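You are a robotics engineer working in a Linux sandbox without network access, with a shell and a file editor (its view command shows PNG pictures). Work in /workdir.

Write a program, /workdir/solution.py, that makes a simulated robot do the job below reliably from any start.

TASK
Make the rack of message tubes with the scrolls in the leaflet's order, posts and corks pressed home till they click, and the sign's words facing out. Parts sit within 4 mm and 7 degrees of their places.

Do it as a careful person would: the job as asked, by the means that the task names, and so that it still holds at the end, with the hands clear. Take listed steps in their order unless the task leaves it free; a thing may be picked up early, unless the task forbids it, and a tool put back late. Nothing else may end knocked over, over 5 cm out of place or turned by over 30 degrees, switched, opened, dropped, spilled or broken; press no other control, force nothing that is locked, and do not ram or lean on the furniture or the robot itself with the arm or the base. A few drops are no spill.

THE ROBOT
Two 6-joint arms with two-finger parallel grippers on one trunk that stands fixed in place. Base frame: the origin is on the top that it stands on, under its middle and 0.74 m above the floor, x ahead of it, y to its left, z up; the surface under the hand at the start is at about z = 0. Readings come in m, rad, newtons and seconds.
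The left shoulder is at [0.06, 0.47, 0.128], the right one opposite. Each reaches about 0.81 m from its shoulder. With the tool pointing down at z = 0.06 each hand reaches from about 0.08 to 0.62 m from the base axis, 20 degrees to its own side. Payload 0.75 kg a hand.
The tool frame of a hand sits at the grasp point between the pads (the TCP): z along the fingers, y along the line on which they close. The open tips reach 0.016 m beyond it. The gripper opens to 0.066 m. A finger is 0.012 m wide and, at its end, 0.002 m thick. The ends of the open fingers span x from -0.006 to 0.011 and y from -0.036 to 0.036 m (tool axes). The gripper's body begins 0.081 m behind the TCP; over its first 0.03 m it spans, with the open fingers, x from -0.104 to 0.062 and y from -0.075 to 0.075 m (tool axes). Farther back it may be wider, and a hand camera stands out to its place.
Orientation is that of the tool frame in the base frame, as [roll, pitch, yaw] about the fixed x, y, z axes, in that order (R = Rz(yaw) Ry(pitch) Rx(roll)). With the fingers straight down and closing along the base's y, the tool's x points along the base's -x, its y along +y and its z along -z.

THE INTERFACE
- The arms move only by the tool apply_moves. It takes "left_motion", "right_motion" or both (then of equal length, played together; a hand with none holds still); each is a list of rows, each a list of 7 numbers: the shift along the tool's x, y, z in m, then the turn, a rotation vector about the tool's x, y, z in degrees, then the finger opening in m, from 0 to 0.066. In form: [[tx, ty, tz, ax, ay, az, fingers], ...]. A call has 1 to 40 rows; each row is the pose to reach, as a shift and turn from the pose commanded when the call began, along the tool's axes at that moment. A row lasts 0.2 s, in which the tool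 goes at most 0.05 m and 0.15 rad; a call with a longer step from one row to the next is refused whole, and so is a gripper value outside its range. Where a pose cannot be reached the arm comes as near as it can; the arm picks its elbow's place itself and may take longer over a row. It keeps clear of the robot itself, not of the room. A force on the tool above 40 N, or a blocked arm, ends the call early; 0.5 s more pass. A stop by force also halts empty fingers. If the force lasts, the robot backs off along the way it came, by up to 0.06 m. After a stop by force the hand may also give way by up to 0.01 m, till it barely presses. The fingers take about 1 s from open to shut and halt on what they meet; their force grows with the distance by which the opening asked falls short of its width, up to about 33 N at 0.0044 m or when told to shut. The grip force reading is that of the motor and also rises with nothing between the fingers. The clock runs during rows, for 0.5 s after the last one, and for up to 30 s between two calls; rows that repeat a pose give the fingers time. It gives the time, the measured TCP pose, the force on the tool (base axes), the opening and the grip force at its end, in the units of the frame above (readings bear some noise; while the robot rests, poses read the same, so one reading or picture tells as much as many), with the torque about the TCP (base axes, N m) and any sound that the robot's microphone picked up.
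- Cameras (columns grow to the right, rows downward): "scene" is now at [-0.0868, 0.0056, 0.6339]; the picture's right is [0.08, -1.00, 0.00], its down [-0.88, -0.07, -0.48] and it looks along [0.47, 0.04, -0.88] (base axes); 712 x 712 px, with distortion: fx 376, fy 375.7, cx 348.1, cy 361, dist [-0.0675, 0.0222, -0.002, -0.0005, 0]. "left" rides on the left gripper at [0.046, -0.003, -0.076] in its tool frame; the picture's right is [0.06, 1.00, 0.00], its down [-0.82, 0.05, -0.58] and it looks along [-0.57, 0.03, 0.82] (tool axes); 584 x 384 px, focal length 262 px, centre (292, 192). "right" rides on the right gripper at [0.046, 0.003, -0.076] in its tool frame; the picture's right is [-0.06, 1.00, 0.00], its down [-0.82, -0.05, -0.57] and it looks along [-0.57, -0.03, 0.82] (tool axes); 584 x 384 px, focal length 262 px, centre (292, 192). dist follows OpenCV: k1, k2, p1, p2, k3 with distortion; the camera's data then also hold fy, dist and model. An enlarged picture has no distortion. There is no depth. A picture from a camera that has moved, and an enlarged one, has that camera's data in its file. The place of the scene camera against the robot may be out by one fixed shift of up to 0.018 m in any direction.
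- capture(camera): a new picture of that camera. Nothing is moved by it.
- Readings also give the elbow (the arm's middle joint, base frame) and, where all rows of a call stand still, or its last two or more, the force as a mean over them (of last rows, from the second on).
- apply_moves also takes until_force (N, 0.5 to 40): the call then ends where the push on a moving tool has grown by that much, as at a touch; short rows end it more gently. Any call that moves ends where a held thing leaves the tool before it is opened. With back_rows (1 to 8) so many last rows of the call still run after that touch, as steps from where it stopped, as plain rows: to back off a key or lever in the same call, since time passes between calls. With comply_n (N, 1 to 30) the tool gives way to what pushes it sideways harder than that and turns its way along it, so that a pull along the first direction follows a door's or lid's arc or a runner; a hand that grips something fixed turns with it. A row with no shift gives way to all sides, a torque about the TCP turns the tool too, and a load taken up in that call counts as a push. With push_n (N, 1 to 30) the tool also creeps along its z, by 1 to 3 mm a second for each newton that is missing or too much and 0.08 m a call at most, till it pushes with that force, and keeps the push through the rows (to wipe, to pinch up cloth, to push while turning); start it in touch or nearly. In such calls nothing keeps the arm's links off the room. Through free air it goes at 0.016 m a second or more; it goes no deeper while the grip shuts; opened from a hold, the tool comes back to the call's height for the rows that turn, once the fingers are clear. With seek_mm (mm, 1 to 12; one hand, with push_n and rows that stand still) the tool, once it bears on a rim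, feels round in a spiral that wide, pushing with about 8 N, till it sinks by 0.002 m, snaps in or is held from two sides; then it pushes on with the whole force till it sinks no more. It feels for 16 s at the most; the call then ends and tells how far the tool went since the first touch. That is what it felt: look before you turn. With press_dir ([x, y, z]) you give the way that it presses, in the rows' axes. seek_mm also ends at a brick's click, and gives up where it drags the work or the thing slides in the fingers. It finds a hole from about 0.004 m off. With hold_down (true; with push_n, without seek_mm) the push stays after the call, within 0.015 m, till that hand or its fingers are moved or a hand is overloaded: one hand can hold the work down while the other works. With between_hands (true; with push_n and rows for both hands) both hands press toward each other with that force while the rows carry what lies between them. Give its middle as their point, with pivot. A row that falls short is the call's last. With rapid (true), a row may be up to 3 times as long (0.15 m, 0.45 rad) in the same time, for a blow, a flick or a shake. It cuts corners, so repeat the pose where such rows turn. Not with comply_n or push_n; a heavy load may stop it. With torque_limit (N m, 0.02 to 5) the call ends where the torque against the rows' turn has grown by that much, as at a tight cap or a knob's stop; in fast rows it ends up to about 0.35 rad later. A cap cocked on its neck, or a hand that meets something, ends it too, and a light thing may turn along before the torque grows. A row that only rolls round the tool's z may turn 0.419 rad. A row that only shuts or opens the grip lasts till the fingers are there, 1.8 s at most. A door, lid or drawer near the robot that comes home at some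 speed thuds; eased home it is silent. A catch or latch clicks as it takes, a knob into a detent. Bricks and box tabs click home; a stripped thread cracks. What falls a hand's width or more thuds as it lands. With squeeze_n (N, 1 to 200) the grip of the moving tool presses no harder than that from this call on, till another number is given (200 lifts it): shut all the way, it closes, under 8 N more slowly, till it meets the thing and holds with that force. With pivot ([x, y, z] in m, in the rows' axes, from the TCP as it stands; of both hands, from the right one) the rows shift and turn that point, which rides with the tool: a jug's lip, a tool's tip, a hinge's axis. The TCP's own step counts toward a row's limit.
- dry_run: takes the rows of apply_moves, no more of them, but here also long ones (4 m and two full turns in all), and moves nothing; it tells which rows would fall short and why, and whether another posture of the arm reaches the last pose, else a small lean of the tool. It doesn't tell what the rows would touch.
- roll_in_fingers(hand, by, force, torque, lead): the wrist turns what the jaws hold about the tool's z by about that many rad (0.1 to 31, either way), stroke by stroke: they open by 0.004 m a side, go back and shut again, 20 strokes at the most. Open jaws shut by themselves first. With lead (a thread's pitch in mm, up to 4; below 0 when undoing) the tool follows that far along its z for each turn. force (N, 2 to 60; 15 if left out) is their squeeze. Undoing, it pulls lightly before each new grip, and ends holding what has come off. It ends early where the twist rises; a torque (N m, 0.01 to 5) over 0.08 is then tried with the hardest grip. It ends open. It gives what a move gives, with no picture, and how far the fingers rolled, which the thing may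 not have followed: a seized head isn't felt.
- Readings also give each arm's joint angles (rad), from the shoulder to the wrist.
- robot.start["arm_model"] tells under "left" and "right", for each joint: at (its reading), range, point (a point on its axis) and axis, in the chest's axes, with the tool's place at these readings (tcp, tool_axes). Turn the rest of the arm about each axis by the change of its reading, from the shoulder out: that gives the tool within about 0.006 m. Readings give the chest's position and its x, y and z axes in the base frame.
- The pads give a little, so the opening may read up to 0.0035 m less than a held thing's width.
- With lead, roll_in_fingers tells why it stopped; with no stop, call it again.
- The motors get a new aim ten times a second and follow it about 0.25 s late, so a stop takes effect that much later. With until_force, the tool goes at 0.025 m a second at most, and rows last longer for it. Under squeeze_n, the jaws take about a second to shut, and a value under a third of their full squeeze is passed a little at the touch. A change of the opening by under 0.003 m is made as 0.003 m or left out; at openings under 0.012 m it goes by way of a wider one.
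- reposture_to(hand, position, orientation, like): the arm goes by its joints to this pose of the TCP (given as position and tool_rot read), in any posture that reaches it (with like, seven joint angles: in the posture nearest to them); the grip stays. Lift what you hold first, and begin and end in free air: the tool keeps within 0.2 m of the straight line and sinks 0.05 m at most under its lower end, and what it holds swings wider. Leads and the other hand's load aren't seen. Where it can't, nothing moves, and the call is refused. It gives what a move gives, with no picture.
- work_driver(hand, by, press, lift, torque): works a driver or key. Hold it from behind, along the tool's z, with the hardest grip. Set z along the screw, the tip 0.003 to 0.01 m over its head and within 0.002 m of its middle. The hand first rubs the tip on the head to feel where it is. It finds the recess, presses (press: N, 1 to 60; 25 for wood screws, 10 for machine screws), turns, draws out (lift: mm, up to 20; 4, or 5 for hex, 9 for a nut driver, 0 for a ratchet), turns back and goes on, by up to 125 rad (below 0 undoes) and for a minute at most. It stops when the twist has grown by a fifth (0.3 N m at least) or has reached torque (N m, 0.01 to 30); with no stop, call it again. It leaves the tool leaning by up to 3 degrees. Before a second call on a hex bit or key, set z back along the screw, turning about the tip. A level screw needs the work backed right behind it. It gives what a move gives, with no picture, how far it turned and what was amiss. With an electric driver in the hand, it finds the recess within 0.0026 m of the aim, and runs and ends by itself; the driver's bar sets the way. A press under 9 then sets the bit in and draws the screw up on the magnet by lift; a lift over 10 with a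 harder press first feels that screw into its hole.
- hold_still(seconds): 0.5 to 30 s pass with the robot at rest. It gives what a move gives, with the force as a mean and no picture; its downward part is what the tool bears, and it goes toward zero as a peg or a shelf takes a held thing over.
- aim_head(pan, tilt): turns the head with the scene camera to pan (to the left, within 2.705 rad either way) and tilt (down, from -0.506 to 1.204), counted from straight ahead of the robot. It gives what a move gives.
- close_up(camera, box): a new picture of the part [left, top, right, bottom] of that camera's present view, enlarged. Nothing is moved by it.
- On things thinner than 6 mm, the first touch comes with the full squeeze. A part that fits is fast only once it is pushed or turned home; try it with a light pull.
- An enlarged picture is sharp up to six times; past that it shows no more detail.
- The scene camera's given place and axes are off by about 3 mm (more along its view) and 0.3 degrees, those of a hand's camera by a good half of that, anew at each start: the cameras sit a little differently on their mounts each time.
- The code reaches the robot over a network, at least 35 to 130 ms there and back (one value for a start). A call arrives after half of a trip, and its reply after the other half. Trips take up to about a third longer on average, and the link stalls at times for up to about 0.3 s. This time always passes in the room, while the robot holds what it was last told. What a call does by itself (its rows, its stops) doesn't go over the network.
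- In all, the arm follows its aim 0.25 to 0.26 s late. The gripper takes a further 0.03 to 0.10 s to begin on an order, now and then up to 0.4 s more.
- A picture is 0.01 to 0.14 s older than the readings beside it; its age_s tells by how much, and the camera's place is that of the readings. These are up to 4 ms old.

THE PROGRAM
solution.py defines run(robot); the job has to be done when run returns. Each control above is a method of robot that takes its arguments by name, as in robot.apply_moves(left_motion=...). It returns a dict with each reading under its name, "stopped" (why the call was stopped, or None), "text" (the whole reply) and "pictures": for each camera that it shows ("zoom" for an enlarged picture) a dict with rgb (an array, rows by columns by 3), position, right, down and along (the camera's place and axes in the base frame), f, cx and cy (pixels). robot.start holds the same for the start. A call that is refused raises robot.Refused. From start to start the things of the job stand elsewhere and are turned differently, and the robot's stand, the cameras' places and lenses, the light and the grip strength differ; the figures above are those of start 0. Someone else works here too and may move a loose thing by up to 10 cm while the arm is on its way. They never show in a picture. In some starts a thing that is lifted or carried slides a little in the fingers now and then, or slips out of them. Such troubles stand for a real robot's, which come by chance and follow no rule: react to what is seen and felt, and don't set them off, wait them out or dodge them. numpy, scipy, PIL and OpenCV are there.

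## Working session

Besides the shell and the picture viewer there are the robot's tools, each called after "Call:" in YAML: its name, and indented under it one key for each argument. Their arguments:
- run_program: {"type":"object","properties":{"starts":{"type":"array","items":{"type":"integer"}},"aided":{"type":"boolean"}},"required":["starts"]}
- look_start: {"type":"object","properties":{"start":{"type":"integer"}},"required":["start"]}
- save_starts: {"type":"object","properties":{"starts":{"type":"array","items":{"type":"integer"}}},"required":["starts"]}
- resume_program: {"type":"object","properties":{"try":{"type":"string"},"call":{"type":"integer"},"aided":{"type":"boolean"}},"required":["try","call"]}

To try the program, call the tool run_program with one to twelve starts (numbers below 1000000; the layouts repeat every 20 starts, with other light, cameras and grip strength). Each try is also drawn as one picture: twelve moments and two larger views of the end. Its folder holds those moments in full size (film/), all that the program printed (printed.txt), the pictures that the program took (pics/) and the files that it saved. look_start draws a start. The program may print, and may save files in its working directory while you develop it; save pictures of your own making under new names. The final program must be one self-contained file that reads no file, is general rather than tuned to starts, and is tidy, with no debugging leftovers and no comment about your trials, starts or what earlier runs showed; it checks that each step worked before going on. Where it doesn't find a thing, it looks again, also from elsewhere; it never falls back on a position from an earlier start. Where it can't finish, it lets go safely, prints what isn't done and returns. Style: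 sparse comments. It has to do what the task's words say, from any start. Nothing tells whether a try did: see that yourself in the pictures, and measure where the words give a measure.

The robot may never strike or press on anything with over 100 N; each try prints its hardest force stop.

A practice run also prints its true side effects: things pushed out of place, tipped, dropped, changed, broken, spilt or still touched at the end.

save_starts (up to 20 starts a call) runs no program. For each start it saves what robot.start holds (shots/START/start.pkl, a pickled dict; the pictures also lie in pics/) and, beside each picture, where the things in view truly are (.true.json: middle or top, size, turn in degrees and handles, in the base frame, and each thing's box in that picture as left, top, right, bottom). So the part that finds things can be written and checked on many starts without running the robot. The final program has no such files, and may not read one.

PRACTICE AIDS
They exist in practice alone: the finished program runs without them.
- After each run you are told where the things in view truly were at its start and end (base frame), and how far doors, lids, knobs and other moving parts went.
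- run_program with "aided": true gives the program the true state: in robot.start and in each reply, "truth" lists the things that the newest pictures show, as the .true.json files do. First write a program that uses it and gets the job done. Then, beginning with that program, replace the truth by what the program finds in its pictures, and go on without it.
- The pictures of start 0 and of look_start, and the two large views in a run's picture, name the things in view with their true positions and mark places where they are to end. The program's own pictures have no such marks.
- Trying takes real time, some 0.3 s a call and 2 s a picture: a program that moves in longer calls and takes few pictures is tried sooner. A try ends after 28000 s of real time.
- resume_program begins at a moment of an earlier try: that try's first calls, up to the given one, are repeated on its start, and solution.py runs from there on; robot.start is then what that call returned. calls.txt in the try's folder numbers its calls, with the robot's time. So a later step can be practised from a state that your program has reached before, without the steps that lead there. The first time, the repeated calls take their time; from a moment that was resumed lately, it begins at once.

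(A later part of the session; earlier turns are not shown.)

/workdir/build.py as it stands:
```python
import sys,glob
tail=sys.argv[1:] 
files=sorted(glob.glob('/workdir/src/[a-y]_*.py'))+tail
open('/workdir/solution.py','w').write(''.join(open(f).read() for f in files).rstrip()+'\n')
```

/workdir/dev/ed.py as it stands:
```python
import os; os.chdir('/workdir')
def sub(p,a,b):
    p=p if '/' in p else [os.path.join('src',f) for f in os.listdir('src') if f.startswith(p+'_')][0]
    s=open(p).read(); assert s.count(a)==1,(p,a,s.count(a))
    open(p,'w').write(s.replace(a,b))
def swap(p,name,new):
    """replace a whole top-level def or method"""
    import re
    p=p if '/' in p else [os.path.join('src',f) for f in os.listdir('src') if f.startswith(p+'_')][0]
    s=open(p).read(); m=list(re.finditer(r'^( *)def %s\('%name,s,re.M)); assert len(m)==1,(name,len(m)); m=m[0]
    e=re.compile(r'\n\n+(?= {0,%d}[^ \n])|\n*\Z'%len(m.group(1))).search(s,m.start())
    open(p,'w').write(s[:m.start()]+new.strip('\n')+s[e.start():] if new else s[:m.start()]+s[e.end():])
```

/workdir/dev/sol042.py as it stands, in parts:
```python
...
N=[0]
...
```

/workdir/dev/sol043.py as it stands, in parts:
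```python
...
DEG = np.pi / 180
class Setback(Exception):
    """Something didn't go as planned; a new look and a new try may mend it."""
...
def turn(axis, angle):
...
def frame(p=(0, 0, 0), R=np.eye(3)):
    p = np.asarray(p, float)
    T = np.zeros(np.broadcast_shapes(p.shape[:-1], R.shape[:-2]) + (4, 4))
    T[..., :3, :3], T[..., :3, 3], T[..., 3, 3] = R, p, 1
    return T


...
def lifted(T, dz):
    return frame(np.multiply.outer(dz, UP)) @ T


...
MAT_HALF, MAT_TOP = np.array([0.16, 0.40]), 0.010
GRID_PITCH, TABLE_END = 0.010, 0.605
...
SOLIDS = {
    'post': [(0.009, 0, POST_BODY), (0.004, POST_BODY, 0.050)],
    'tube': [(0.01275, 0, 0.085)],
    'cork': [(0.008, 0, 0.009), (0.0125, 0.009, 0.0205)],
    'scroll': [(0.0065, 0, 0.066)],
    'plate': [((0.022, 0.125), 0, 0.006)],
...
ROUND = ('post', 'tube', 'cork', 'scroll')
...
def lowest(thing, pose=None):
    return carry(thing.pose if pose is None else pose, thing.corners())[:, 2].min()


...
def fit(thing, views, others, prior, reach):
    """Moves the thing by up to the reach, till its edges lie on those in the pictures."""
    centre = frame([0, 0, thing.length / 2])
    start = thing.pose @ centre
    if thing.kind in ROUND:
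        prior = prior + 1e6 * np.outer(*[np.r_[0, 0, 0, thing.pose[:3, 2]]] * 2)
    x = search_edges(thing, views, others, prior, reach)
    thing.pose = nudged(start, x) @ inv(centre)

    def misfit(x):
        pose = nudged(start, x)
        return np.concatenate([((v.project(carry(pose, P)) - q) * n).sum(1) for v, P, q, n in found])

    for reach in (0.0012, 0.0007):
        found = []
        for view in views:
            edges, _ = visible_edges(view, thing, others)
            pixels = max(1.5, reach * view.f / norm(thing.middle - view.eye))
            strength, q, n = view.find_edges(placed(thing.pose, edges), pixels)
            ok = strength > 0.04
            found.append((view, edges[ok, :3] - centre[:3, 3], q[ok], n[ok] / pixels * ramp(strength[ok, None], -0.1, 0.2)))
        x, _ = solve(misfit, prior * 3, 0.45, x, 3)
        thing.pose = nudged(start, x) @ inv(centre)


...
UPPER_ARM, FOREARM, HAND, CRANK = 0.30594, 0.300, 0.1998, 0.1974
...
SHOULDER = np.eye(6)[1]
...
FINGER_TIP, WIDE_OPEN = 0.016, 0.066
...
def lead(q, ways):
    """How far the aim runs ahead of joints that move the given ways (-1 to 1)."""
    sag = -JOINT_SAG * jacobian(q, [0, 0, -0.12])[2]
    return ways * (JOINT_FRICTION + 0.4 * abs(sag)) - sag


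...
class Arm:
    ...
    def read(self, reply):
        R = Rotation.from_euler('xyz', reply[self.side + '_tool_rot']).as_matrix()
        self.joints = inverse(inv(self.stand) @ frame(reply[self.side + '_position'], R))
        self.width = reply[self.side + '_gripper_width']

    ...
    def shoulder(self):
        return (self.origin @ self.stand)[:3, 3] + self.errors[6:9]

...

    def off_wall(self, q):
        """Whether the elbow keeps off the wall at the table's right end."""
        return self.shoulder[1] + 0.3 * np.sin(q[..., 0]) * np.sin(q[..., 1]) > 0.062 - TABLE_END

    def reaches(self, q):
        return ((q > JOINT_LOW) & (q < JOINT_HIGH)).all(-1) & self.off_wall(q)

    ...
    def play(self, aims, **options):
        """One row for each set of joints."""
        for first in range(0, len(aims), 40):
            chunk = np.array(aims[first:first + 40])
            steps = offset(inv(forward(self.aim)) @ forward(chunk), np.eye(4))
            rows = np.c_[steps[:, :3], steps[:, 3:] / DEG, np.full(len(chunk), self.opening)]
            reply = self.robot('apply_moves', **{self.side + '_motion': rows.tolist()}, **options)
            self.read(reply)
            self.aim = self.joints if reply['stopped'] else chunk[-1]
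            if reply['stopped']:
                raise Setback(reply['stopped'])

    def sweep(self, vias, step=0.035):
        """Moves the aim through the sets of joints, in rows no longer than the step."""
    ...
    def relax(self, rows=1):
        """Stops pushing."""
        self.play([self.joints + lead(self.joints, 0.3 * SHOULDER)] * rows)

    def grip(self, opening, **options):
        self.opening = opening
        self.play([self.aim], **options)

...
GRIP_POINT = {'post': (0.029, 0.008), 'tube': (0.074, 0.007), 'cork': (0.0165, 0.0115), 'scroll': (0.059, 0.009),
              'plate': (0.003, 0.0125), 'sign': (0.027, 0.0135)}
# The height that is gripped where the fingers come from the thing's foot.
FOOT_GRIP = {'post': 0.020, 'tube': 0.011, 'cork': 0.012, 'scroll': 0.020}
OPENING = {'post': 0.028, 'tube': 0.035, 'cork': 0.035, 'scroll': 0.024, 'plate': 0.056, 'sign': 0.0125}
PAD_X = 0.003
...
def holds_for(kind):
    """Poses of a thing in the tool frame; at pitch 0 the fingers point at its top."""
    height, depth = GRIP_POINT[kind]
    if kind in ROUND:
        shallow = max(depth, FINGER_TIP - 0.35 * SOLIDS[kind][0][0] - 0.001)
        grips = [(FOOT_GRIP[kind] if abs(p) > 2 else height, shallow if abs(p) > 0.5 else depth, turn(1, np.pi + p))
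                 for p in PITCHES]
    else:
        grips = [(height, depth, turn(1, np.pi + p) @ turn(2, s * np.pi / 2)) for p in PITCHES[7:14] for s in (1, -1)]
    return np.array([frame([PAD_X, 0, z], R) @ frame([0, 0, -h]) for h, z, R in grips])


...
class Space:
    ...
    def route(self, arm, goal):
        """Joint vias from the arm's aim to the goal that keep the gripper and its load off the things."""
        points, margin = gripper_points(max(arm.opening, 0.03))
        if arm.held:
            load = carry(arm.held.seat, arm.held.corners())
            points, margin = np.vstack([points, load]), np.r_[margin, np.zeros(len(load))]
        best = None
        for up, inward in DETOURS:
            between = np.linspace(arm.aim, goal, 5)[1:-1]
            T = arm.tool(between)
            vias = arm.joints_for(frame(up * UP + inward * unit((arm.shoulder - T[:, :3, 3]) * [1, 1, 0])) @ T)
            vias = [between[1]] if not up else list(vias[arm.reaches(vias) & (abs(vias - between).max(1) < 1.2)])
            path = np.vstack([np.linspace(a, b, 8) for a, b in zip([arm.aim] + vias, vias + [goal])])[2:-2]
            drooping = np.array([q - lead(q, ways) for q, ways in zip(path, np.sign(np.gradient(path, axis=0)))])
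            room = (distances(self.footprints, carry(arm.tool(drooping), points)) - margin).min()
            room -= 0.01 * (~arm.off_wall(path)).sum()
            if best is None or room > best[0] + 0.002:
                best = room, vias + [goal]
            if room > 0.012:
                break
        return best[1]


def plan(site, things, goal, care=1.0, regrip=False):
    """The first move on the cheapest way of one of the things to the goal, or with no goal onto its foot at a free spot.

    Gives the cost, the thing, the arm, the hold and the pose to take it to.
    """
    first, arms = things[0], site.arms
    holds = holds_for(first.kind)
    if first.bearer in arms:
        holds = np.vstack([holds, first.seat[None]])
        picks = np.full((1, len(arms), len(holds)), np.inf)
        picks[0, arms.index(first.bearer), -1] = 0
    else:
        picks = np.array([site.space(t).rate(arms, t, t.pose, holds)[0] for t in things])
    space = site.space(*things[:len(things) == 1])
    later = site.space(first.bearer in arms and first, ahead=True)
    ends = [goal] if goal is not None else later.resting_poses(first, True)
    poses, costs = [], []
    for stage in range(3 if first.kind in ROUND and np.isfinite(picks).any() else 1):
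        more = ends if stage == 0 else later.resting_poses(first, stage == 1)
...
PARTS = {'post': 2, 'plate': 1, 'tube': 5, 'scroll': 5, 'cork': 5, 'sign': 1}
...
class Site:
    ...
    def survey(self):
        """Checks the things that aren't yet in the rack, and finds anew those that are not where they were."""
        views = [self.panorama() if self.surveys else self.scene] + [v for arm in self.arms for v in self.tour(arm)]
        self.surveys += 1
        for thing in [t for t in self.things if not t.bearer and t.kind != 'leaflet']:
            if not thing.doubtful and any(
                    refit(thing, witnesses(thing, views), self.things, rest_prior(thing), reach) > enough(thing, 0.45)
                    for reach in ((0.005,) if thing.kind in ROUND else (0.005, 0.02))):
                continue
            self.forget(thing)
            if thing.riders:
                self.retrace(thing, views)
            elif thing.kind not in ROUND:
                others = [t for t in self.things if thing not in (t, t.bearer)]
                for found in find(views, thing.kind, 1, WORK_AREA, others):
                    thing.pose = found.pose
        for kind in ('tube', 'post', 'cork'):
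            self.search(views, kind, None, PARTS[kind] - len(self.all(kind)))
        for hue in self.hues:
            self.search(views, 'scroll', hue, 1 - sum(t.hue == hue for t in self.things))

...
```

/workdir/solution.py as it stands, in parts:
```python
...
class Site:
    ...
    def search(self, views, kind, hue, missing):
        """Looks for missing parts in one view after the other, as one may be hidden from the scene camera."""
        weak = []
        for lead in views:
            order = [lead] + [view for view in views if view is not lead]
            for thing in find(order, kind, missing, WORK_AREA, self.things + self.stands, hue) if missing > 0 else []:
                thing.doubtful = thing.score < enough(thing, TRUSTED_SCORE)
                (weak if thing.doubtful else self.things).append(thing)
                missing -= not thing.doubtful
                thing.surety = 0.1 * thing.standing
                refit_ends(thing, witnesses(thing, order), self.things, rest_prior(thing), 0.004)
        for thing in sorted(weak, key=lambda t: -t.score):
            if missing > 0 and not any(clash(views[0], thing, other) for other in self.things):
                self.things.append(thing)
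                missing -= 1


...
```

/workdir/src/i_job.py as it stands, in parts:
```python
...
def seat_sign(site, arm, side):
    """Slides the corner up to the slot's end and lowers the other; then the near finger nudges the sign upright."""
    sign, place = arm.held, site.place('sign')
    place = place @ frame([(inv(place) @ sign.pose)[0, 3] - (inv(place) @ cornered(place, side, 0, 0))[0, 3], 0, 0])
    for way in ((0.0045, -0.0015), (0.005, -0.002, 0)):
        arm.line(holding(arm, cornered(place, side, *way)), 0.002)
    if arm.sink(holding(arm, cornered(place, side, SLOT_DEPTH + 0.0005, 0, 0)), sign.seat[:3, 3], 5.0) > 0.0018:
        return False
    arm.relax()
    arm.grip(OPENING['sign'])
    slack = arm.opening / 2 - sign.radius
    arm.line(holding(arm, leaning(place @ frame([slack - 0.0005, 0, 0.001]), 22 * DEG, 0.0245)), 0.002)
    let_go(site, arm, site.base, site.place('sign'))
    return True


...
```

View /workdir/runs/043_start86/film.png

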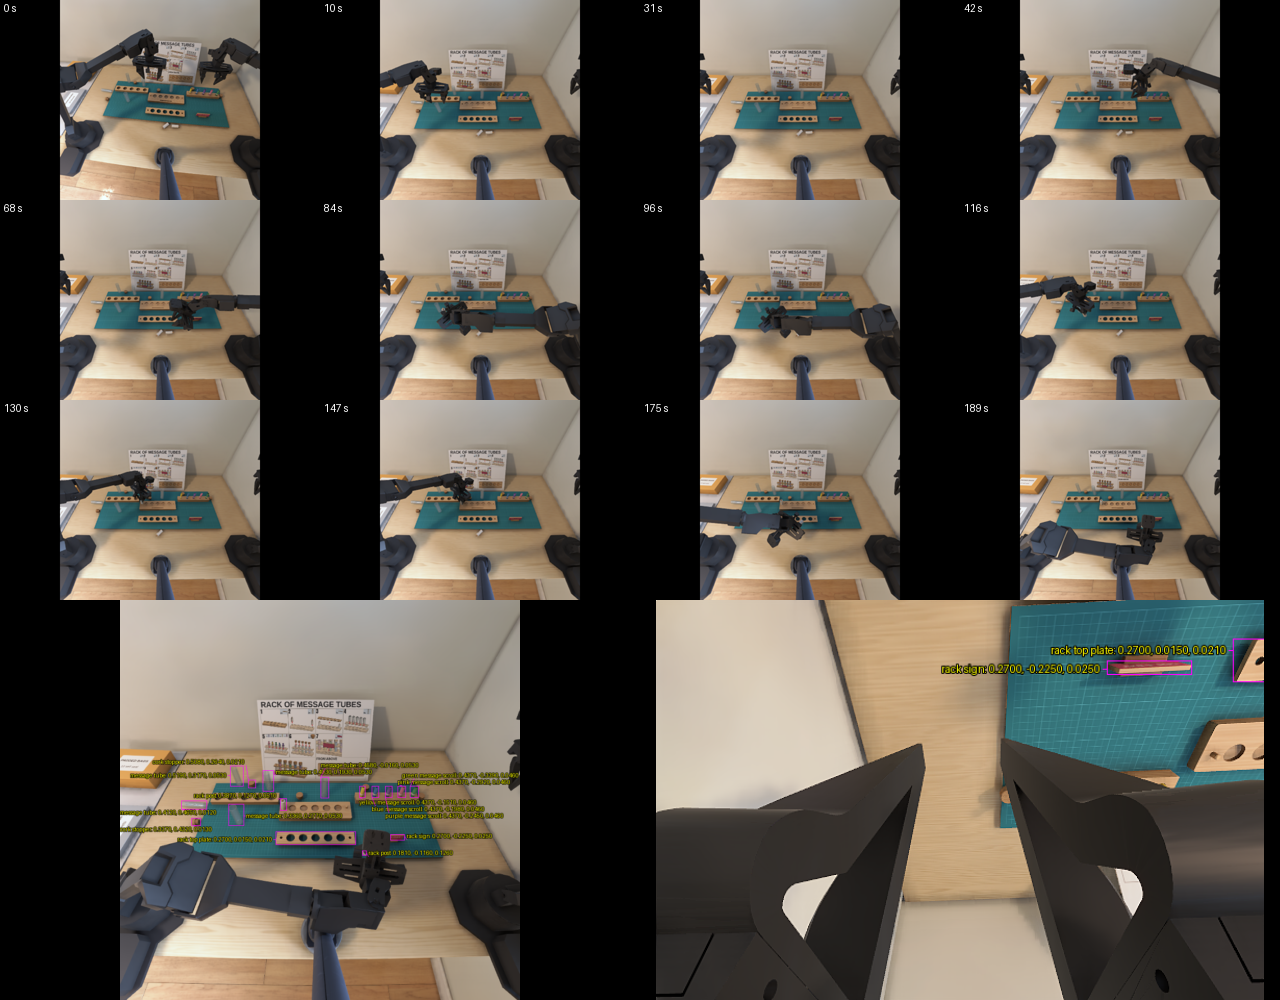

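```bash
cd /workdir && python3 - <<'E'
exec(open('/workdir/dev/ed.py').read())
swap('e','off_wall','''
    def unhindered(self, q):
        """Whether the elbow keeps off the wall at the table's right end, and the forearm off the trunk."""
        trunk = -self.stand[:3, 3] @ turn(2, q[..., 0])
        wrist = UPPER_ARM * np.sin(q[..., 1] + CRANK) + FOREARM * np.sin(q[..., 1] + q[..., 2])
        off_trunk = np.hypot(np.maximum(trunk[..., 0] - wrist, 0), trunk[..., 1]) > 0.10
        return off_trunk & (self.shoulder[1] + 0.3 * np.sin(q[..., 0]) * np.sin(q[..., 1]) > 0.062 - TABLE_END)
''')
sub('e','& self.off_wall(q)','& self.unhindered(q)')
sub('f','arm.off_wall(path)','arm.unhindered(path)')
sub('e','''            self.aim = self.joints if reply['stopped'] else chunk[-1]
            if reply['stopped']:
                raise Setback(reply['stopped'])
''','''            stopped = reply['stopped'] or 'out of reach' in reply['text'] and 'the %s arm fell short' % self.side
            self.aim = self.joints if stopped else chunk[-1]
            if stopped:
                raise Setback(stopped)
''')
sub('e','self.play([self.joints + lead(self.joints, 0.3 * SHOULDER)] * rows)','self.sweep([self.joints + lead(self.joints, 0.3 * SHOULDER)] * rows)')
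E
cat dev/tr.py; cat > dev/slide.py <<'E'
# true motion of a held thing against the tool, between successive truth readings
import pickle,glob,sys,numpy as np,re
for d in sorted(glob.glob('/workdir/runs/0*_start*')):
    n=int(d.split('/')[-1][:3])
    if n<int(sys.argv[1]) or n in(39,40,41,42): continue
    try: N=open(d+'/notes.txt').read().splitlines()
    except: continue
    fresh=False
    for k,l in enumerate(N):
        w=l.split()
        if len(w)>2 and w[1]=='grip' and w[2]=='0': fresh=True; g=w[0]
        if fresh and len(w)>3 and w[1]=='fit' and w[3]=='r4':
            fresh=False
            rows=[x for x in N[k:k+7] if x.startswith(w[0]) and ' fit '+w[2] in x]
            v=lambda x:(np.array(re.findall(r'\[([^\]]*)\]',x)[1].split(),float),float(x.split(']')[2].split()[0]))
            a,sa=v(rows[0]); b,sb=v(rows[1])
            if np.linalg.norm(a[:3])>2.8 or sb>sa+.06 or sa<.35: print(d[-11:],w[0],w[2],a,sa,'|',b,sb,len(rows))
E
python3 dev/slide.py 27 | cut -c1-170
```

```text
import pickle,sys,glob,numpy as np
d=glob.glob('/workdir/runs/%s_start%s'%tuple(sys.argv[1].split('/')))[0]
log=pickle.load(open(d+'/log.pkl','rb'))
a,b=int(sys.argv[2]),int(sys.argv[3]); pat=sys.argv[4]
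for i in range(a,b+1):
    n,k,r=log[i]
    s='%d %s'%(i,n)
    if n=='apply_moves':
        side='left' if 'left_motion' in k else 'right'
        s+=' %s n%d pos %s F %s %s %s'%(side[0],len(k[side+'_motion']),np.round(np.array(r[side+'_position'])*1000),np.round(r[side+'_ft_force']),r['stopped'] or '',r.get('heard') or '')
    for t in r.get('truth') or []:
        if pat in t.get('name',''): s+=' | %s %s %s'%(t['name'],np.round(np.array(t['centre'])*1000),t.get('yaw'))
    print(s[:230])
027_start49 [345] scroll [  0.1   0.9   0.6   2.9 -19.6   0. ] 0.594 | [ -0.9  -1.3   0.6  29.5 -24.1   0.5] 0.663 2Traceback (most recent call last):
  File "/workdir/dev/slide.py", line 16, in <module>
    a,sa=v(rows[0]); b,sb=v(rows[1])
                            ~~~~^^^
IndexError: list index out of range
```

```bash
cd /workdir && sed -i 's/            a,sa=v(rows\[0\])/            if len(rows)<2: continue\n            a,sa=v(rows[0])/' dev/slide.py && python3 dev/slide.py 27 | cut -c1-170; for x in 027/49:435 035/76:216 037/65:137 035/76:379 043/83:265; do r=${x%:*}; c=${x#*:}; python3 dev/tr.py $r $((c-2)) $c xxx | cut -c1-100; grep -B3 "^\[$c\] SETBACK" runs/${r%/*}_start${r#*/}/notes.txt | head -3 | cut -c1-100; done
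```

```text
027_start49 [345] scroll [  0.1   0.9   0.6   2.9 -19.6   0. ] 0.594 | [ -0.9  -1.3   0.6  29.5 -24.1   0.5] 0.663 2
027_start49 [745] cork [-0.1  0.6  0.5  3.7 -0.3 -0. ] 0.491 | [  1.1   2.5  -1.6 -45.4  16.8   0.1] 0.607 4
027_start50 [612] sign [-0.  -1.8 -0.2 -3.5 11.   4.4] 0.633 | [ -0.2  -0.4   0.5 -19.9  13.6  -0.9] 0.741 2
027_start53 [625] sign [0.5 1.2 0.1 6.1 1.  2.6] 0.572 | [  0.9   0.6  -5.5 -17.4 -10.5  -0.7] 0.658 2
027_start54 [72] post [-0.8 -0.2  0.7  7.6 14.5  0. ] 0.588 | [ 0.2 -0.2  0.2 26.9 45.8 -0. ] 0.781 4
027_start58 [72] post [  0.6  -0.7  -0.2 -16.7 -22.2  -0.1] 0.667 | [ -0.7   0.3  -0.2 -18.1 -41.2   0.2] 0.846 4
027_start58 [96] post [  0.8   0.3  -0.5 -11.8   6.8   2.5] 0.627 | [  0.    0.1  -2.2 -63.8  36.4   3.1] 0.909 4
027_start58 [189] tube [-0.1 -0.7 -2.8 -0.3  9.6  0. ] 0.547 | [-0.1  0.  -1.7 -8.8 -9.1  0.1] 0.706 4
027_start59 [267] tube [ 1.1 -0.3 -0.5 -1.1 -2.8 -0. ] 0.441 | [ 0.   0.  -6.8  0.3  0.   0. ] 0.608 4
028_start53 [12] sign [ 0.6  1.   0.4 -1.3 -6.2 -3.2] 0.602 | [ 0.1  0.1  0.1 -5.5 -9.5 -3.5] 0.692 2
032_start50 [133] sign [ -0.3   1.2  -0.4   1.6 -10.6  -3.6] 0.362 | [  0.5   3.2  -3.2 100.2 -11.6  17. ] 0.69 2
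032_start50 [312] sign [-0.8 -0.5  0.  -1.  -7.  -1.4] 0.338 | [  0.9  -4.2  -5.1 111.4  -1.6  14.1] 0.682 2
035_start70 [95] post [ 0.   0.9  0.4  3.  -1.7 -3.5] 0.515 | [  0.    0.3   0.6  83.2 -48.5  10.6] 0.711 4
035_start70 [543] cork [-0.4  0.5 -0.5 11.  -5.   0. ] 0.566 | [ 0.3  0.9 -0.8 18.3 -7.7  0. ] 0.632 4
035_start75 [673] cork [-0.6  0.5 -1.4  3.3 -1.1 -0. ] 0.576 | [  0.1   0.2  -0.1 -58.6  10.3   0.4] 0.641 4
035_start76 [141] post [ 0.3  1.7  1.2 -4.4  2.6  2.6] 0.553 | [ 3.000e-01  6.000e-01 -1.000e-01 -1.046e+02  6.030e+01 -3.000e+00] 0.676 4
035_start76 [637] cork [-1.  -0.9 -1.2 -3.6  6.   0. ] 0.414 | [  0.7   1.1  -2.3  25.8 -21.8  -0.1] 0.631 4
035_start76 [674] cork [-0.   1.   0.2 10.8 -5.6 -0. ] 0.554 | [  0.4   0.7  -0.6  20.7 -10.7  -0. ] 0.621 4
035_start76 [712] cork [-0.3 -0.2  0.1 -5.9 -1.8 -0. ] 0.505 | [-1.000e-01 -1.000e-01 -3.000e-01 -1.023e+02 -3.400e+01 -0.000e+00] 0.694 4
035_start77 [207] tube [-0.2  0.3 -0.3 20.   6.5 -0. ] 0.389 | [ 0.1 -0.1 -5.7 10.4 10.5  0.1] 0.497 4
035_start77 [605] cork [-0.2 -0.6 -2.6 -4.6 -1.5  0. ] 0.539 | [  0.4  -1.5  -1.1 -19.6  -7.5   0.2] 0.723 4
035_start77 [666] cork [-2.4  0.6 -1.3 -2.2  1.8  0. ] 0.388 | [  1.7   0.5  -3.    5.8 -10.1  -0. ] 0.58 4
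037_start60 [54] post [-0.6  0.9 -3.4 -0.9  3.4 -0. ] 0.787 | [  0.    0.6  -0.2 -28.7   1.6   0.2] 0.817 4
037_start60 [481] cork [ 0.9 -0.4 -1.1  5.5 -2.9  0. ] 0.514 | [ 0.5  0.8 -0.8 21.  -9.2  0.1] 0.584 4
037_start60 [518] cork [ 0.6 -1.3 -0.4 -2.3 -1.8 -0. ] 0.48 | [ 0.1 -1.  -0.4 38.5  4.   0.2] 0.602 4
037_start60 [555] cork [ 1.  -0.6 -0.3 -2.1  3.9 -0. ] 0.414 | [  1.    0.9  -1.5  44.7 -52.9  -0. ] 0.567 4
037_start62 [54] post [-0.5 -0.5 -1.   2.3  0.9  0. ] 0.604 | [ 0.5  0.8 -2.9 -2.2  4.1  0. ] 0.748 4
037_start62 [97] post [ 0.   0.6  1.  -4.1  2.4  0.7] 0.535 | [ -0.7  -1.2   1.5 -65.9  38.4  -2.5] 0.766 4
037_start63 [95] post [-0.9  0.1 -2.  13.  -7.5 -7.5] 0.461 | [  0.1   0.   -1.2  58.2 -34.4  -2.1] 0.808 4
037_start63 [113] post [-0.9 -0.1 -1.3 -1.2 -1.1  0. ] 0.357 | [ -2.   -2.3  -1.5 -26.4  25.9  -0.2] 0.848 4
037_start63 [157] plate [-0.8  0.5 -3.1 -4.8 -3.7 -2.6] 0.767 | [ 0.1  0.  -0.1 -1.6 -1.3 -1.3] 0.771 2
037_start63 [553] cork [-0.7  0.1 -0.2  2.1  0.6  0. ] 0.571 | [  0.1   0.3  -0.3  58.9 -32.2  -0.1] 0.692 4
037_start64 [96] post [ 0.2  0.7  0.4 -7.   0.7 -0. ] 0.672 | [ -0.6   1.1   0.2 -49.3 -28.8   0.1] 0.78 4
037_start65 [175] tube [ 2.7  1.2 -3.  -0.5 -4.2  6. ] 0.288 | [-0.2  0.9 -2.7 -0.1 10.   5.7] 0.293 2
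037_start65 [473] cork [-0.1  1.  -0.4 -0.7 -1.4  0. ] 0.307 | [ 0.8 -2.4  5.4 11.8  5.2 -0.1] 0.478 5
037_start66 [591] cork [ 0.1 -0.5  0.2 -8.9 -3.1  0.1] 0.538 | [  0.3  -0.8  -0.5 -25.3  -7.    0.2] 0.605 4
037_start66 [635] cork [-0.5 -0.1 -0.5  2.9  1.  -0. ] 0.644 | [-0.   0.6  0.3 75.2 42.  -0.2] 0.731 4
038_start67 [794] sign [ 0.5  1.2  0.1  2.7 -0.2 -1.5] 0.42 | [  0.8   2.7  -4.6 151.8   0.7  28.3] 0.733 2
038_start74 [54] post [-0.6 -0.3 -1.2  3.6 -1.1  0. ] 0.674 | [  0.1   0.1  -0.9  21.1 -23.2  -0.1] 0.758 4
038_start78 [98] post [-0.3  0.6 -0.3 -1.1  0.6  0.7] 0.522 | [  0.6   1.   -3.7 -80.3  45.9   7.9] 0.82 4
038_start80 [95] post [ 0.4  0.8  0.9  0.2 -4.8  0. ] 0.691 | [ -0.3   0.8   0.2 -33.7 -14.1  -0.3] 0.785 4
038_start80 [118] plate [-0.2 -1.3 -4.4 11.2 -5.6  4.3] 0.732 | [ 0.6 -0.  -0.7 -7.3 -2.9 -5.9] 0.795 2
038_start81 [608] sign [ 0.1  0.3 -0.  -4.   2.4 -1.5] 0.609 | [  0.5   0.3  -2.9 -15.1   1.4  -2.2] 0.728 2
038_start82 [95] post [ 0.1 -0.4  0.  -0.1  0.1  0.4] 0.49 | [  -0.3   -1.2    3.6 -103.3   58.8    9.8] 0.768 4
038_start82 [231] tube [-0.8 -0.1 -0.9  8.7  7.8  0. ] 0.439 | [ 0.5 -0.9 -3.1 -6.2 -3.3  0. ] 0.572 4
043_start83 [54] post [ 0.8  1.2 -0.5  3.6 -5.4  0. ] 0.65 | [  1.6   1.1  -0.6 -35.3  52.7  -0.3] 0.752 4
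043_start83 [343] tube [ -0.2   0.5   1.4  -8.    4.5 -14.9] 0.377 | [  1.3   2.    1.5  27.4 -16.5 -10. ] 0.473 4
043_start85 [436] cork [ 1.1 -1.6  1.4  0.1 -0.5  0. ] 0.436 | [-1.2  1.7  4.2 14.6  1.5  0. ] 0.666 4
043_start85 [593] cork [ 0.1  0.1  0.1 -7.8 -4.3  0. ] 0.553 | [ -0.1  -0.    0.4 -31.8 -11.    0.1] 0.645 4
043_start88 [159] plate [ 0.1 -1.7 -3.6  0.5 -3.4  0.5] 0.681 | [ 0.  -0.  -0.1 -0.6 -4.1 -0.3] 0.686 2
043_start90 [106] post [-0.8  0.  -1.5 13.2 -7.6 -1.2] 0.532 | [  0.2   0.   -0.8  55.1 -32.2  10.1] 0.763 4
043_start90 [441] cork [ 1.2 -0.7  1.4  0.1  3.1 -0. ] 0.516 | [-0.8  0.3  1.6 -4.1  1.8 -0. ] 0.608 4
433 apply_moves r n1 pos [236. -23.  38.] F [2. 1. 5.]  
434 apply_moves r n1 pos [236. -24.  36.] F [-2. -1.  4.]  
435 apply_moves r n11 pos [236. -25.  68.] F [-0. -2. -0.] stopped in row 4 (right hand): the held t
[430]   fit scroll r7 [  0.3  -0.2  -2.4 115.1  -3.  -14. ] 0.786 
[433]   sink 1 [ 0.2 -0.5  0.2  1.8 -2.  -2.1] push 0.9 snap
[434]   grip 0 10.4
214 apply_moves r n1 pos [273. -37.  36.] F [1. 3. 5.]  
215 apply_moves r n1 pos [272. -37.  36.] F [1. 1. 8.]  
216 apply_moves r n10 pos [273. -38.  99.] F [-2. -4. -2.] stopped in row 7 (right hand): the held t
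[211]   fit plate r7 [ 0.2 -0.2  0.6 -1.3  0.6 -0.6] 0.875 
[214]   sink 1 [ 0.4  0.  -0.5  0.4  2.7  2.1] push -1.5 snap
[215]   grip 0 43
135 apply_moves r n1 pos [268.  14.  34.] F [2. 2. 7.]  
136 apply_moves r n1 pos [268.  14.  34.] F [-2. -4.  5.]  
137 apply_moves r n11 pos [268.  14. 135.] F [-0.  0.  0.] stopped in row 11 (right hand): the held 
[132]   fit plate r7 [ 0.4 -0.6 -0.7 -1.1  0.2 -0.3] 0.853 
[135]   sink 1 [ 0.1 -1.  -0.6 -4.4 -0.  -0.4] push 0.2 snap
[136]   grip 0 42.9
377 apply_moves l n1 pos [404. 455.  23.] F [2. 0. 6.]  
378 apply_moves l n1 pos [404. 455.  21.] F [3. 2. 6.]  
379 apply_moves l n12 pos [405. 454. 111.] F [ 0. -1.  2.] stopped in row 9 (left hand): the held th
[374] ENDS tube up -0.0 0.0169 0.127 
[377]   sink 1 [-1.3  1.  -0.6 -0.5  7.5 -0.1] push -2.7 snap
[378]   grip 0 24.8
263 apply_moves l n1 pos [550. 304.  23.] F [ 3. -1.  6.]  
264 apply_moves l n1 pos [548. 304.  21.] F [-1.  0.  6.]  
265 apply_moves l n12 pos [549. 304.  84.] F [ 3. -2.  2.] stopped in row 7 (left hand): the held th
[260] ENDS tube up 0.0 0.0301 0.0848 
[263]   sink 1 [-0.5  0.9 -0.4 -1.  -0.   6.1] push 0.8 snap
[264]   grip 0 24.6
```

```bash
cd /workdir && python3 - <<'E'
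exec(open('/workdir/dev/ed.py').read())
sub('f',"'sign': (0.027, 0.0135)}","'sign': (0.0255, 0.012)}")
sub('f',"""OPENING = {""","""# The tool's z at which the axis lies where the fingers come from the side.
SIDE_GRIP = {'post': 0.0118, 'tube': 0.008, 'cork': 0.012, 'scroll': 0.0127}
OPENING = {""")
sub('f',"""        shallow = max(depth, FINGER_TIP - 0.35 * SOLIDS[kind][0][0] - 0.001)
        grips = [(FOOT_GRIP[kind] if abs(p) > 2 else height, shallow if abs(p) > 0.5 else depth, turn(1, np.pi + p))
""","""        grips = [(FOOT_GRIP[kind] if abs(p) > 2 else height, SIDE_GRIP[kind] if abs(p) > 0.5 else depth, turn(1, np.pi + p))
""")
sub('f',"""    holds = holds_for(first.kind)
    if first.bearer in arms:""","""    holds = holds_for(first.kind)
    # On its stand, the plate leaves room for a deeper grip.
    if first.kind == 'plate' and lowest(first) > MAT_TOP + 0.006:
        holds = lifted(holds, -0.0035)
    if first.bearer in arms:""")
sub('i',"frame([slack - 0.0005, 0, 0.001]), 22 * DEG, 0.0245)","frame([slack - 0.0005, 0, 0.004]), 22 * DEG, 0.0215)")
sub('g',"""        if thing.kind in ROUND:
            self.things.remove(thing)""","""        if thing.kind in PARTS:
            self.things.remove(thing)""")
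sub('g',"elif thing.kind not in ROUND:\n                others","elif thing.kind not in PARTS:\n                others")
sub('g',"for kind in ('tube', 'post', 'cork'):","for kind in ('plate', 'sign', 'tube', 'post', 'cork'):")
E
python3 build.py dev/devtail.py; grep -n "forget" src/*.py; cat dev/looptail2.py; ls runs/043_start88/*.pkl runs/037_start65/*.pkl runs/035_start76/*.pkl | tr '\n' ' ' | sed 's#runs/0.._start../##g'
```

```text
src/g_site.py:51:    def forget(self, thing):
src/g_site.py:194:            self.forget(thing)
src/h_hands.py:75:            site.forget(thing)
src/i_job.py:262:            site.forget(part)
src/i_job.py:303:                site.forget(arm.held)


N=[0]
@hook(G,'seat_sign')
def _(old,site,arm,side):
    N[0]+=1
    if N[0]>7: return old(site,arm,side)
    g=arm.grip
    class X(Exception): pass
    def no(*a,**k): raise X()
    arm.grip=no
    try: r=old(site,arm,side)
    except X: r=True
    del arm.grip
    note('SEATED',side,int(r)); return False
log.pkl state00_9.pkl state01_40.pkl state02_83.pkl state03_208.pkl state04_208.pkl state05_269.pkl state06_294.pkl state07_318.pkl state08_344.pkl state09_370.pkl state10_462.pkl state11_491.pkl state12_513.pkl state13_536.pkl state14_559.pkl state15_586.pkl state16_623.pkl state17_661.pkl state18_698.pkl state19_738.pkl log.pkl state00_9.pkl state01_40.pkl state02_83.pkl state03_129.pkl state04_129.pkl state05_196.pkl state06_220.pkl state07_243.pkl state08_267.pkl state09_291.pkl state10_347.pkl state11_371.pkl state12_394.pkl state13_416.pkl state14_438.pkl state15_460.pkl state16_606.pkl state17_644.pkl state18_714.pkl state19_754.pkl state20_795.pkl log.pkl state00_9.pkl state01_40.pkl state02_85.pkl state03_146.pkl state04_146.pkl state05_169.pkl state06_196.pkl state07_226.pkl state08_251.pkl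 state09_277.pkl state10_305.pkl state11_328.pkl state12_350.pkl state13_372.pkl state14_395.pkl state15_416.pkl state16_454.pkl state17_491.pkl state18_549.pkl state19_630.pkl state20_667.pkl 
```

```bash
cd /workdir && python3 - <<'E'
exec(open('/workdir/dev/ed.py').read())
sub('g',"""        weak = []
        for lead in views:""","""        weak, stands = [], self.stands * (kind in ROUND)
        for lead in views:""")
sub('g',"WORK_AREA, self.things + self.stands, hue)","WORK_AREA, self.things + stands, hue)")
E
python3 build.py dev/devtail.py; cp solution.py dev/sol044.py; python3 -c "import solution"
```

```text
(no output)
```

Call:
run_program:
  starts: [86,90,83,65,88,67]
  aided: true

```text
start 86: the program ran to its end; ended at 1390 s after 955 calls; force stops 0; side effects: none; picture: runs/044_start86/film.png
truly, at the start (base frame, m): rack top plate middle [0.27, 0.015, 0.021], turned -90.0 degrees; message tube middle [0.336, 0.277, 0.053], turned -102.0 degrees; pink message scroll middle [0.437, -0.292, 0.046], turned -90.0 degrees; message tube middle [0.412, 0.465, 0.012], turned -5.0 degrees; yellow message scroll middle [0.437, -0.151, 0.046], turned -90.0 degrees; message tube middle [0.519, 0.317, 0.053], turned -158.0 degrees; green message scroll middle [0.437, -0.339, 0.046], turned -90.0 degrees; message tube middle [0.493, 0.193, 0.053], turned -62.0 degrees; blue message scroll middle [0.437, -0.198, 0.046], turned -90.0 degrees; message tube middle [0.458, -0.016, 0.053], turned 51.0 degrees; purple message scroll middle [0.437, -0.245, 0.046], turned -90.0 degrees; rack sign middle [0.27, -0.225, 0.025], turned -90.0 degrees; rack post middle [0.184, -0.057, 0.009], turned -178.0 degrees; rack post middle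 [0.179, 0.008, 0.009], turned 44.0 degrees; cork stopper middle [0.508, 0.264, 0.021], turned -102.0 degrees; cork stopper middle [0.337, 0.432, 0.013], turned -180.0 degrees
truly, at the end (base frame, m): rack top plate middle [0.39, 0.012, 0.069], turned -90.0 degrees; message tube middle [0.389, 0.012, 0.063], turned -133.0 degrees; pink message scroll middle [0.392, 0.091, 0.057], turned -43.0 degrees; message tube middle [0.39, 0.092, 0.063], turned 151.0 degrees; yellow message scroll middle [0.391, 0.053, 0.057], turned -60.0 degrees; message tube middle [0.389, -0.028, 0.063], turned 158.0 degrees; green message scroll middle [0.391, 0.011, 0.057], turned -53.0 degrees; message tube middle [0.389, 0.053, 0.063], turned -93.0 degrees; blue message scroll middle [0.391, -0.028, 0.057], turned -57.0 degrees; message tube middle [0.39, -0.067, 0.063], turned 51.0 degrees; purple message scroll middle [0.392, -0.067, 0.057], turned -71.0 degrees; rack sign middle [0.355, 0.013, 0.035], turned -90.0 degrees; rack post middle [0.389, 0.123, 0.051], turned -53.0 degrees; rack post middle [0.389, -0.097, 0.051], turned 158.0 degrees; cork stopper middle [0.39, 0.092, 0.107], turned -100.0 degrees; cork stopper middle [0.39, -0.067, 0.107], turned 75.0 degrees
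setback: the base is not where it was
setback: the cork didn't go into its tube
setback: the cork didn't go into its tube

start 90: the program ran to its end; ended at 908 s after 668 calls; force stops 0; side effects: none; picture: runs/044_start90/film.png
truly, at the start (base frame, m): rack top plate middle [0.27, 0.015, 0.021], turned -90.0 degrees; message tube middle [0.376, 0.286, 0.053], turned -69.0 degrees; pink message scroll middle [0.437, -0.292, 0.046], turned -90.0 degrees; message tube middle [0.362, 0.401, 0.053], turned 125.0 degrees; yellow message scroll middle [0.437, -0.151, 0.046], turned -90.0 degrees; message tube middle [0.501, 0.343, 0.053], turned 25.0 degrees; green message scroll middle [0.437, -0.339, 0.046], turned -90.0 degrees; message tube middle [0.473, 0.048, 0.053], turned 146.0 degrees; blue message scroll middle [0.437, -0.198, 0.046], turned -90.0 degrees; message tube middle [0.502, 0.216, 0.053], turned -172.0 degrees; purple message scroll middle [0.437, -0.245, 0.046], turned -90.0 degrees; rack sign middle [0.27, -0.225, 0.025], turned -90.0 degrees; rack post middle [0.213, 0.087, 0.019], turned -115.0 degrees; rack post middle [0.248, 0.194, 0.019], turned 115.0 degrees; cork stopper middle [0.487, 0.268, 0.021], turned -96.0 degrees; cork stopper middle [0.501, 0.407, 0.021], turned 124.0 degrees
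truly, at the end (base frame, m): rack top plate middle [0.391, 0.016, 0.069], turned -90.0 degrees; message tube middle [0.39, -0.024, 0.063], turned -99.0 degrees; pink message scroll middle [0.392, 0.097, 0.057], turned 59.0 degrees; message tube middle [0.391, 0.097, 0.063], turned 72.0 degrees; yellow message scroll middle [0.391, 0.057, 0.057], turned -60.0 degrees; message tube middle [0.39, 0.057, 0.063], turned -5.0 degrees; green message scroll middle [0.391, 0.017, 0.057], turned -55.0 degrees; message tube middle [0.39, -0.065, 0.063], turned 134.0 degrees; blue message scroll middle [0.391, -0.024, 0.057], turned -45.0 degrees; message tube middle [0.39, 0.016, 0.063], turned 155.0 degrees; purple message scroll middle [0.391, -0.065, 0.057], turned -97.0 degrees; rack sign middle [0.357, 0.016, 0.035], turned -90.0 degrees; rack post middle [0.39, -0.094, 0.051], turned 133.0 degrees; rack post middle [0.391, 0.126, 0.051], turned -24.0 degrees; cork stopper middle [0.39, 0.057, 0.107], turned -156.0 degrees; cork stopper middle [0.391, 0.097, 0.107], turned 62.0 degrees

start 83: the program ran to its end; ended at 1161 s after 797 calls; force stops 0; side effects: none; picture: runs/044_start83/film.png
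truly, at the start (base frame, m): rack top plate middle [0.27, 0.015, 0.021], turned -90.0 degrees; message tube middle [0.491, 0.413, 0.053], turned 81.0 degrees; pink message scroll middle [0.437, -0.292, 0.046], turned -90.0 degrees; message tube middle [0.585, 0.303, 0.012], turned 84.0 degrees; yellow message scroll middle [0.437, -0.151, 0.046], turned -90.0 degrees; message tube middle [0.325, 0.308, 0.053], turned -26.0 degrees; green message scroll middle [0.437, -0.339, 0.046], turned -90.0 degrees; message tube middle [0.49, 0.114, 0.053], turned -2.0 degrees; blue message scroll middle [0.437, -0.198, 0.046], turned -90.0 degrees; message tube middle [0.447, 0.119, 0.053], turned -109.0 degrees; purple message scroll middle [0.437, -0.245, 0.046], turned -90.0 degrees; rack sign middle [0.27, -0.225, 0.025], turned -90.0 degrees; rack post middle [0.214, 0.102, 0.019], turned -5.0 degrees; rack post middle [0.238, 0.318, 0.019], turned -140.0 degrees; cork stopper middle [0.346, 0.376, 0.021], turned -38.0 degrees; cork stopper middle [0.392, 0.29, 0.021], turned 95.0 degrees
truly, at the end (base frame, m): rack top plate middle [0.387, 0.015, 0.069], turned -90.0 degrees; message tube middle [0.387, 0.015, 0.063], turned 31.0 degrees; pink message scroll middle [0.387, 0.097, 0.057], turned 42.0 degrees; message tube middle [0.386, 0.094, 0.063], turned -35.0 degrees; yellow message scroll middle [0.386, 0.054, 0.057], turned -62.0 degrees; message tube middle [0.386, -0.065, 0.063], turned -57.0 degrees; green message scroll middle [0.386, 0.015, 0.057], turned 75.0 degrees; message tube middle [0.386, 0.055, 0.063], turned -24.0 degrees; blue message scroll middle [0.387, -0.024, 0.057], turned -48.0 degrees; message tube middle [0.387, -0.025, 0.063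], turned -131.0 degrees; purple message scroll middle [0.386, -0.065, 0.057], turned -80.0 degrees; rack sign middle [0.353, 0.015, 0.035], turned -90.0 degrees; rack post middle [0.387, 0.125, 0.051], turned -92.0 degrees; rack post middle [0.387, -0.095, 0.051], turned 64.0 degrees; cork stopper middle [0.387, 0.094, 0.107], turned -78.0 degrees; cork stopper middle [0.387, 0.015, 0.107], turned 48.0 degrees
setback: stopped in row 7 (left hand): the held thing left the tool; the commanded pose is now the measured one
setback: the fingers met something above the scroll

start 65: the program ran to its end; ended at 1143 s after 795 calls; force stops 0; side effects: none; picture: runs/044_start65/film.png
truly, at the start (base frame, m): rack top plate middle [0.27, 0.015, 0.021], turned -90.0 degrees; message tube middle [0.383, 0.396, 0.053], turned 10.0 degrees; pink message scroll middle [0.437, -0.292, 0.046], turned -90.0 degrees; message tube middle [0.33, 0.369, 0.053], turned 66.0 degrees; yellow message scroll middle [0.437, -0.151, 0.046], turned -90.0 degrees; message tube middle [0.575, 0.407, 0.012], turned 90.0 degrees; green message scroll middle [0.437, -0.339, 0.046], turned -90.0 degrees; message tube middle [0.51, 0.091, 0.053], turned -80.0 degrees; blue message scroll middle [0.437, -0.198, 0.046], turned -90.0 degrees; message tube middle [0.503, 0.008, 0.053], turned 88.0 degrees; purple message scroll middle [0.437, -0.245, 0.046], turned -90.0 degrees; rack sign middle [0.27, -0.225, 0.025], turned -90.0 degrees; rack post middle [0.187, 0.238, 0.011], turned 122.0 degrees; rack post middle [0.224, 0.317, 0.019], turned 138.0 degrees; cork stopper middle [0.353, 0.259, 0.021], turned 105.0 degrees; cork stopper middle [0.394, 0.329, 0.021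], turned 35.0 degrees
truly, at the end (base frame, m): rack top plate middle [0.389, 0.018, 0.069], turned -90.0 degrees; message tube middle [0.388, 0.018, 0.063], turned -37.0 degrees; pink message scroll middle [0.387, 0.098, 0.057], turned 40.0 degrees; message tube middle [0.388, -0.023, 0.063], turned 35.0 degrees; yellow message scroll middle [0.386, 0.056, 0.057], turned -58.0 degrees; message tube middle [0.389, 0.097, 0.063], turned -30.0 degrees; green message scroll middle [0.389, 0.015, 0.057], turned -34.0 degrees; message tube middle [0.388, -0.062, 0.063], turned -101.0 degrees; blue message scroll middle [0.387, -0.027, 0.057], turned -48.0 degrees; message tube middle [0.388, 0.058, 0.063], turned 89.0 degrees; purple message scroll middle [0.385, -0.063, 0.057], turned -41.0 degrees; rack sign middle [0.355, 0.018, 0.035], turned -90.0 degrees; rack post middle [0.388, -0.092, 0.051], turned 18.0 degrees; rack post middle [0.389, 0.128, 0.051], turned 14.0 degrees; cork stopper middle [0.389, 0.097, 0.107], turned 73.0 degrees; cork stopper middle [0.388, 0.058, 0.107], turned -25.0 degrees
setback: stopped in row 9 (left hand): the held thing left the tool; the commanded pose is now the measured one
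setback: no room for the right hand with the sign

start 88: the program ran to its end; ended at 1022 s after 744 calls; force stops 0; side effects: none; picture: runs/044_start88/film.png
truly, at the start (base frame, m): rack top plate middle [0.27, 0.015, 0.021], turned -90.0 degrees; message tube middle [0.364, 0.299, 0.053], turned -152.0 degrees; pink message scroll middle [0.437, -0.292, 0.046], turned -90.0 degrees; message tube middle [0.492, 0.341, 0.053], turned -101.0 degrees; yellow message scroll middle [0.437, -0.151, 0.046], turned -90.0 degrees; message tube middle [0.382, 0.466, 0.012], turned -6.0 degrees; green message scroll middle [0.437, -0.339, 0.046], turned -90.0 degrees; message tube middle [0.487, 0.138, 0.053], turned 112.0 degrees; blue message scroll middle [0.437, -0.198, 0.046], turned -90.0 degrees; message tube middle [0.492, -0.129, 0.053], turned 9.0 degrees; purple message scroll middle [0.437, -0.245, 0.046], turned -90.0 degrees; rack sign middle [0.27, -0.225, 0.025], turned -90.0 degrees; rack post middle [0.311, 0.176, 0.019], turned 49.0 degrees; rack post middle [0.282, 0.368, 0.019], turned -82.0 degrees; cork stopper middle [0.503, 0.395, 0.021], turned 39.0 degrees; cork stopper middle [0.504, 0.246, 0.021], turned 19.0 degrees
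truly, at the end (base frame, m): rack top plate middle [0.389, 0.016, 0.069], turned -90.0 degrees; message tube middle [0.388, 0.016, 0.063], turned 178.0 degrees; pink message scroll middle [0.386, 0.098, 0.057], turned -45.0 degrees; message tube middle [0.388, -0.024, 0.063], turned -152.0 degrees; yellow message scroll middle [0.386, 0.057, 0.057], turned -60.0 degrees; message tube middle [0.389, 0.096, 0.063], turned -150.0 degrees; green message scroll middle [0.387, 0.018, 0.057], turned 65.0 degrees; message tube middle [0.388, 0.056, 0.063], turned 91.0 degrees; blue message scroll middle [0.389, -0.023, 0.057], turned -46.0 degrees; message tube middle [0.387, -0.064, 0.063], turned 18.0 degrees; purple message scroll middle [0.386, -0.064, 0.057], turned -94.0 degrees; rack sign middle [0.354, 0.015, 0.035], turned -90.0 degrees; rack post middle [0.388, 0.126, 0.051], turned -105.0 degrees; rack post middle [0.388, -0.094, 0.051], turned 124.0 degrees; cork stopper middle [0.389, 0.096, 0.107], turned 42.0 degrees; cork stopper middle [0.388, 0.056, 0.107], turned -21.0 degrees
setback: stopped in row 10 (left hand): the held thing left the tool; the commanded pose is now the measured one
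setback: the fingers met something above the scroll

start 67: the program ran to its end; ended at 958 s after 699 calls; force stops 0; side effects: none; picture: runs/044_start67/film.png
truly, at the start (base frame, m): rack top plate middle [0.27, 0.015, 0.021], turned -90.0 degrees; message tube middle [0.339, 0.27, 0.053], turned -133.0 degrees; pink message scroll middle [0.437, -0.292, 0.046], turned -90.0 degrees; message tube middle [0.52, 0.361, 0.053], turned -81.0 degrees; yellow message scroll middle [0.437, -0.151, 0.046], turned -90.0 degrees; message tube middle [0.316, 0.362, 0.053], turned -112.0 degrees; green message scroll middle [0.437, -0.339, 0.046], turned -90.0 degrees; message tube middle [0.437, 0.225, 0.056], turned -90.0 degrees; blue message scroll middle [0.437, -0.198, 0.046], turned -90.0 degrees; message tube middle [0.502, -0.125, 0.053], turned -70.0 degrees; purple message scroll middle [0.437, -0.245, 0.046], turned -90.0 degrees; rack sign middle [0.27, -0.225, 0.025], turned -90.0 degrees; rack post middle [0.25, 0.367, 0.019], turned -153.0 degrees; rack post middle [0.2, 0.294, 0.017], turned 146.0 degrees; cork stopper middle [0.476, 0.279, 0.021], turned 155.0 degrees; cork stopper middle [0.567, 0.274, 0.011], turned 63.0 degrees
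truly, at the end (base frame, m): rack top plate middle [0.385, 0.016, 0.069], turned -90.0 degrees; message tube middle [0.385, 0.016, 0.063], turned -153.0 degrees; pink message scroll middle [0.386, 0.097, 0.057], turned 60.0 degrees; message tube middle [0.385, -0.024, 0.063], turned -132.0 degrees; yellow message scroll middle [0.386, 0.056, 0.057], turned -59.0 degrees; message tube middle [0.385, 0.096, 0.063], turned -152.0 degrees; green message scroll middle [0.385, 0.016, 0.057], turned -53.0 degrees; message tube middle [0.386, 0.057, 0.063], turned -110.0 degrees; blue message scroll middle [0.386, -0.027, 0.057], turned -49.0 degrees; message tube middle [0.385, -0.064, 0.063], turned -61.0 degrees; purple message scroll middle [0.384, -0.064, 0.057], turned -71.0 degrees; rack sign middle [0.352, 0.016, 0.035], turned -90.0 degrees; rack post middle [0.386, -0.094, 0.051], turned 126.0 degrees; rack post middle [0.386, 0.126, 0.051], turned -86.0 degrees; cork stopper middle [0.386, 0.057, 0.107], turned 75.0 degrees; cork stopper middle [0.385, -0.064, 0.107], turned 111.0 degrees
setback: the fingers met something above the sign
```

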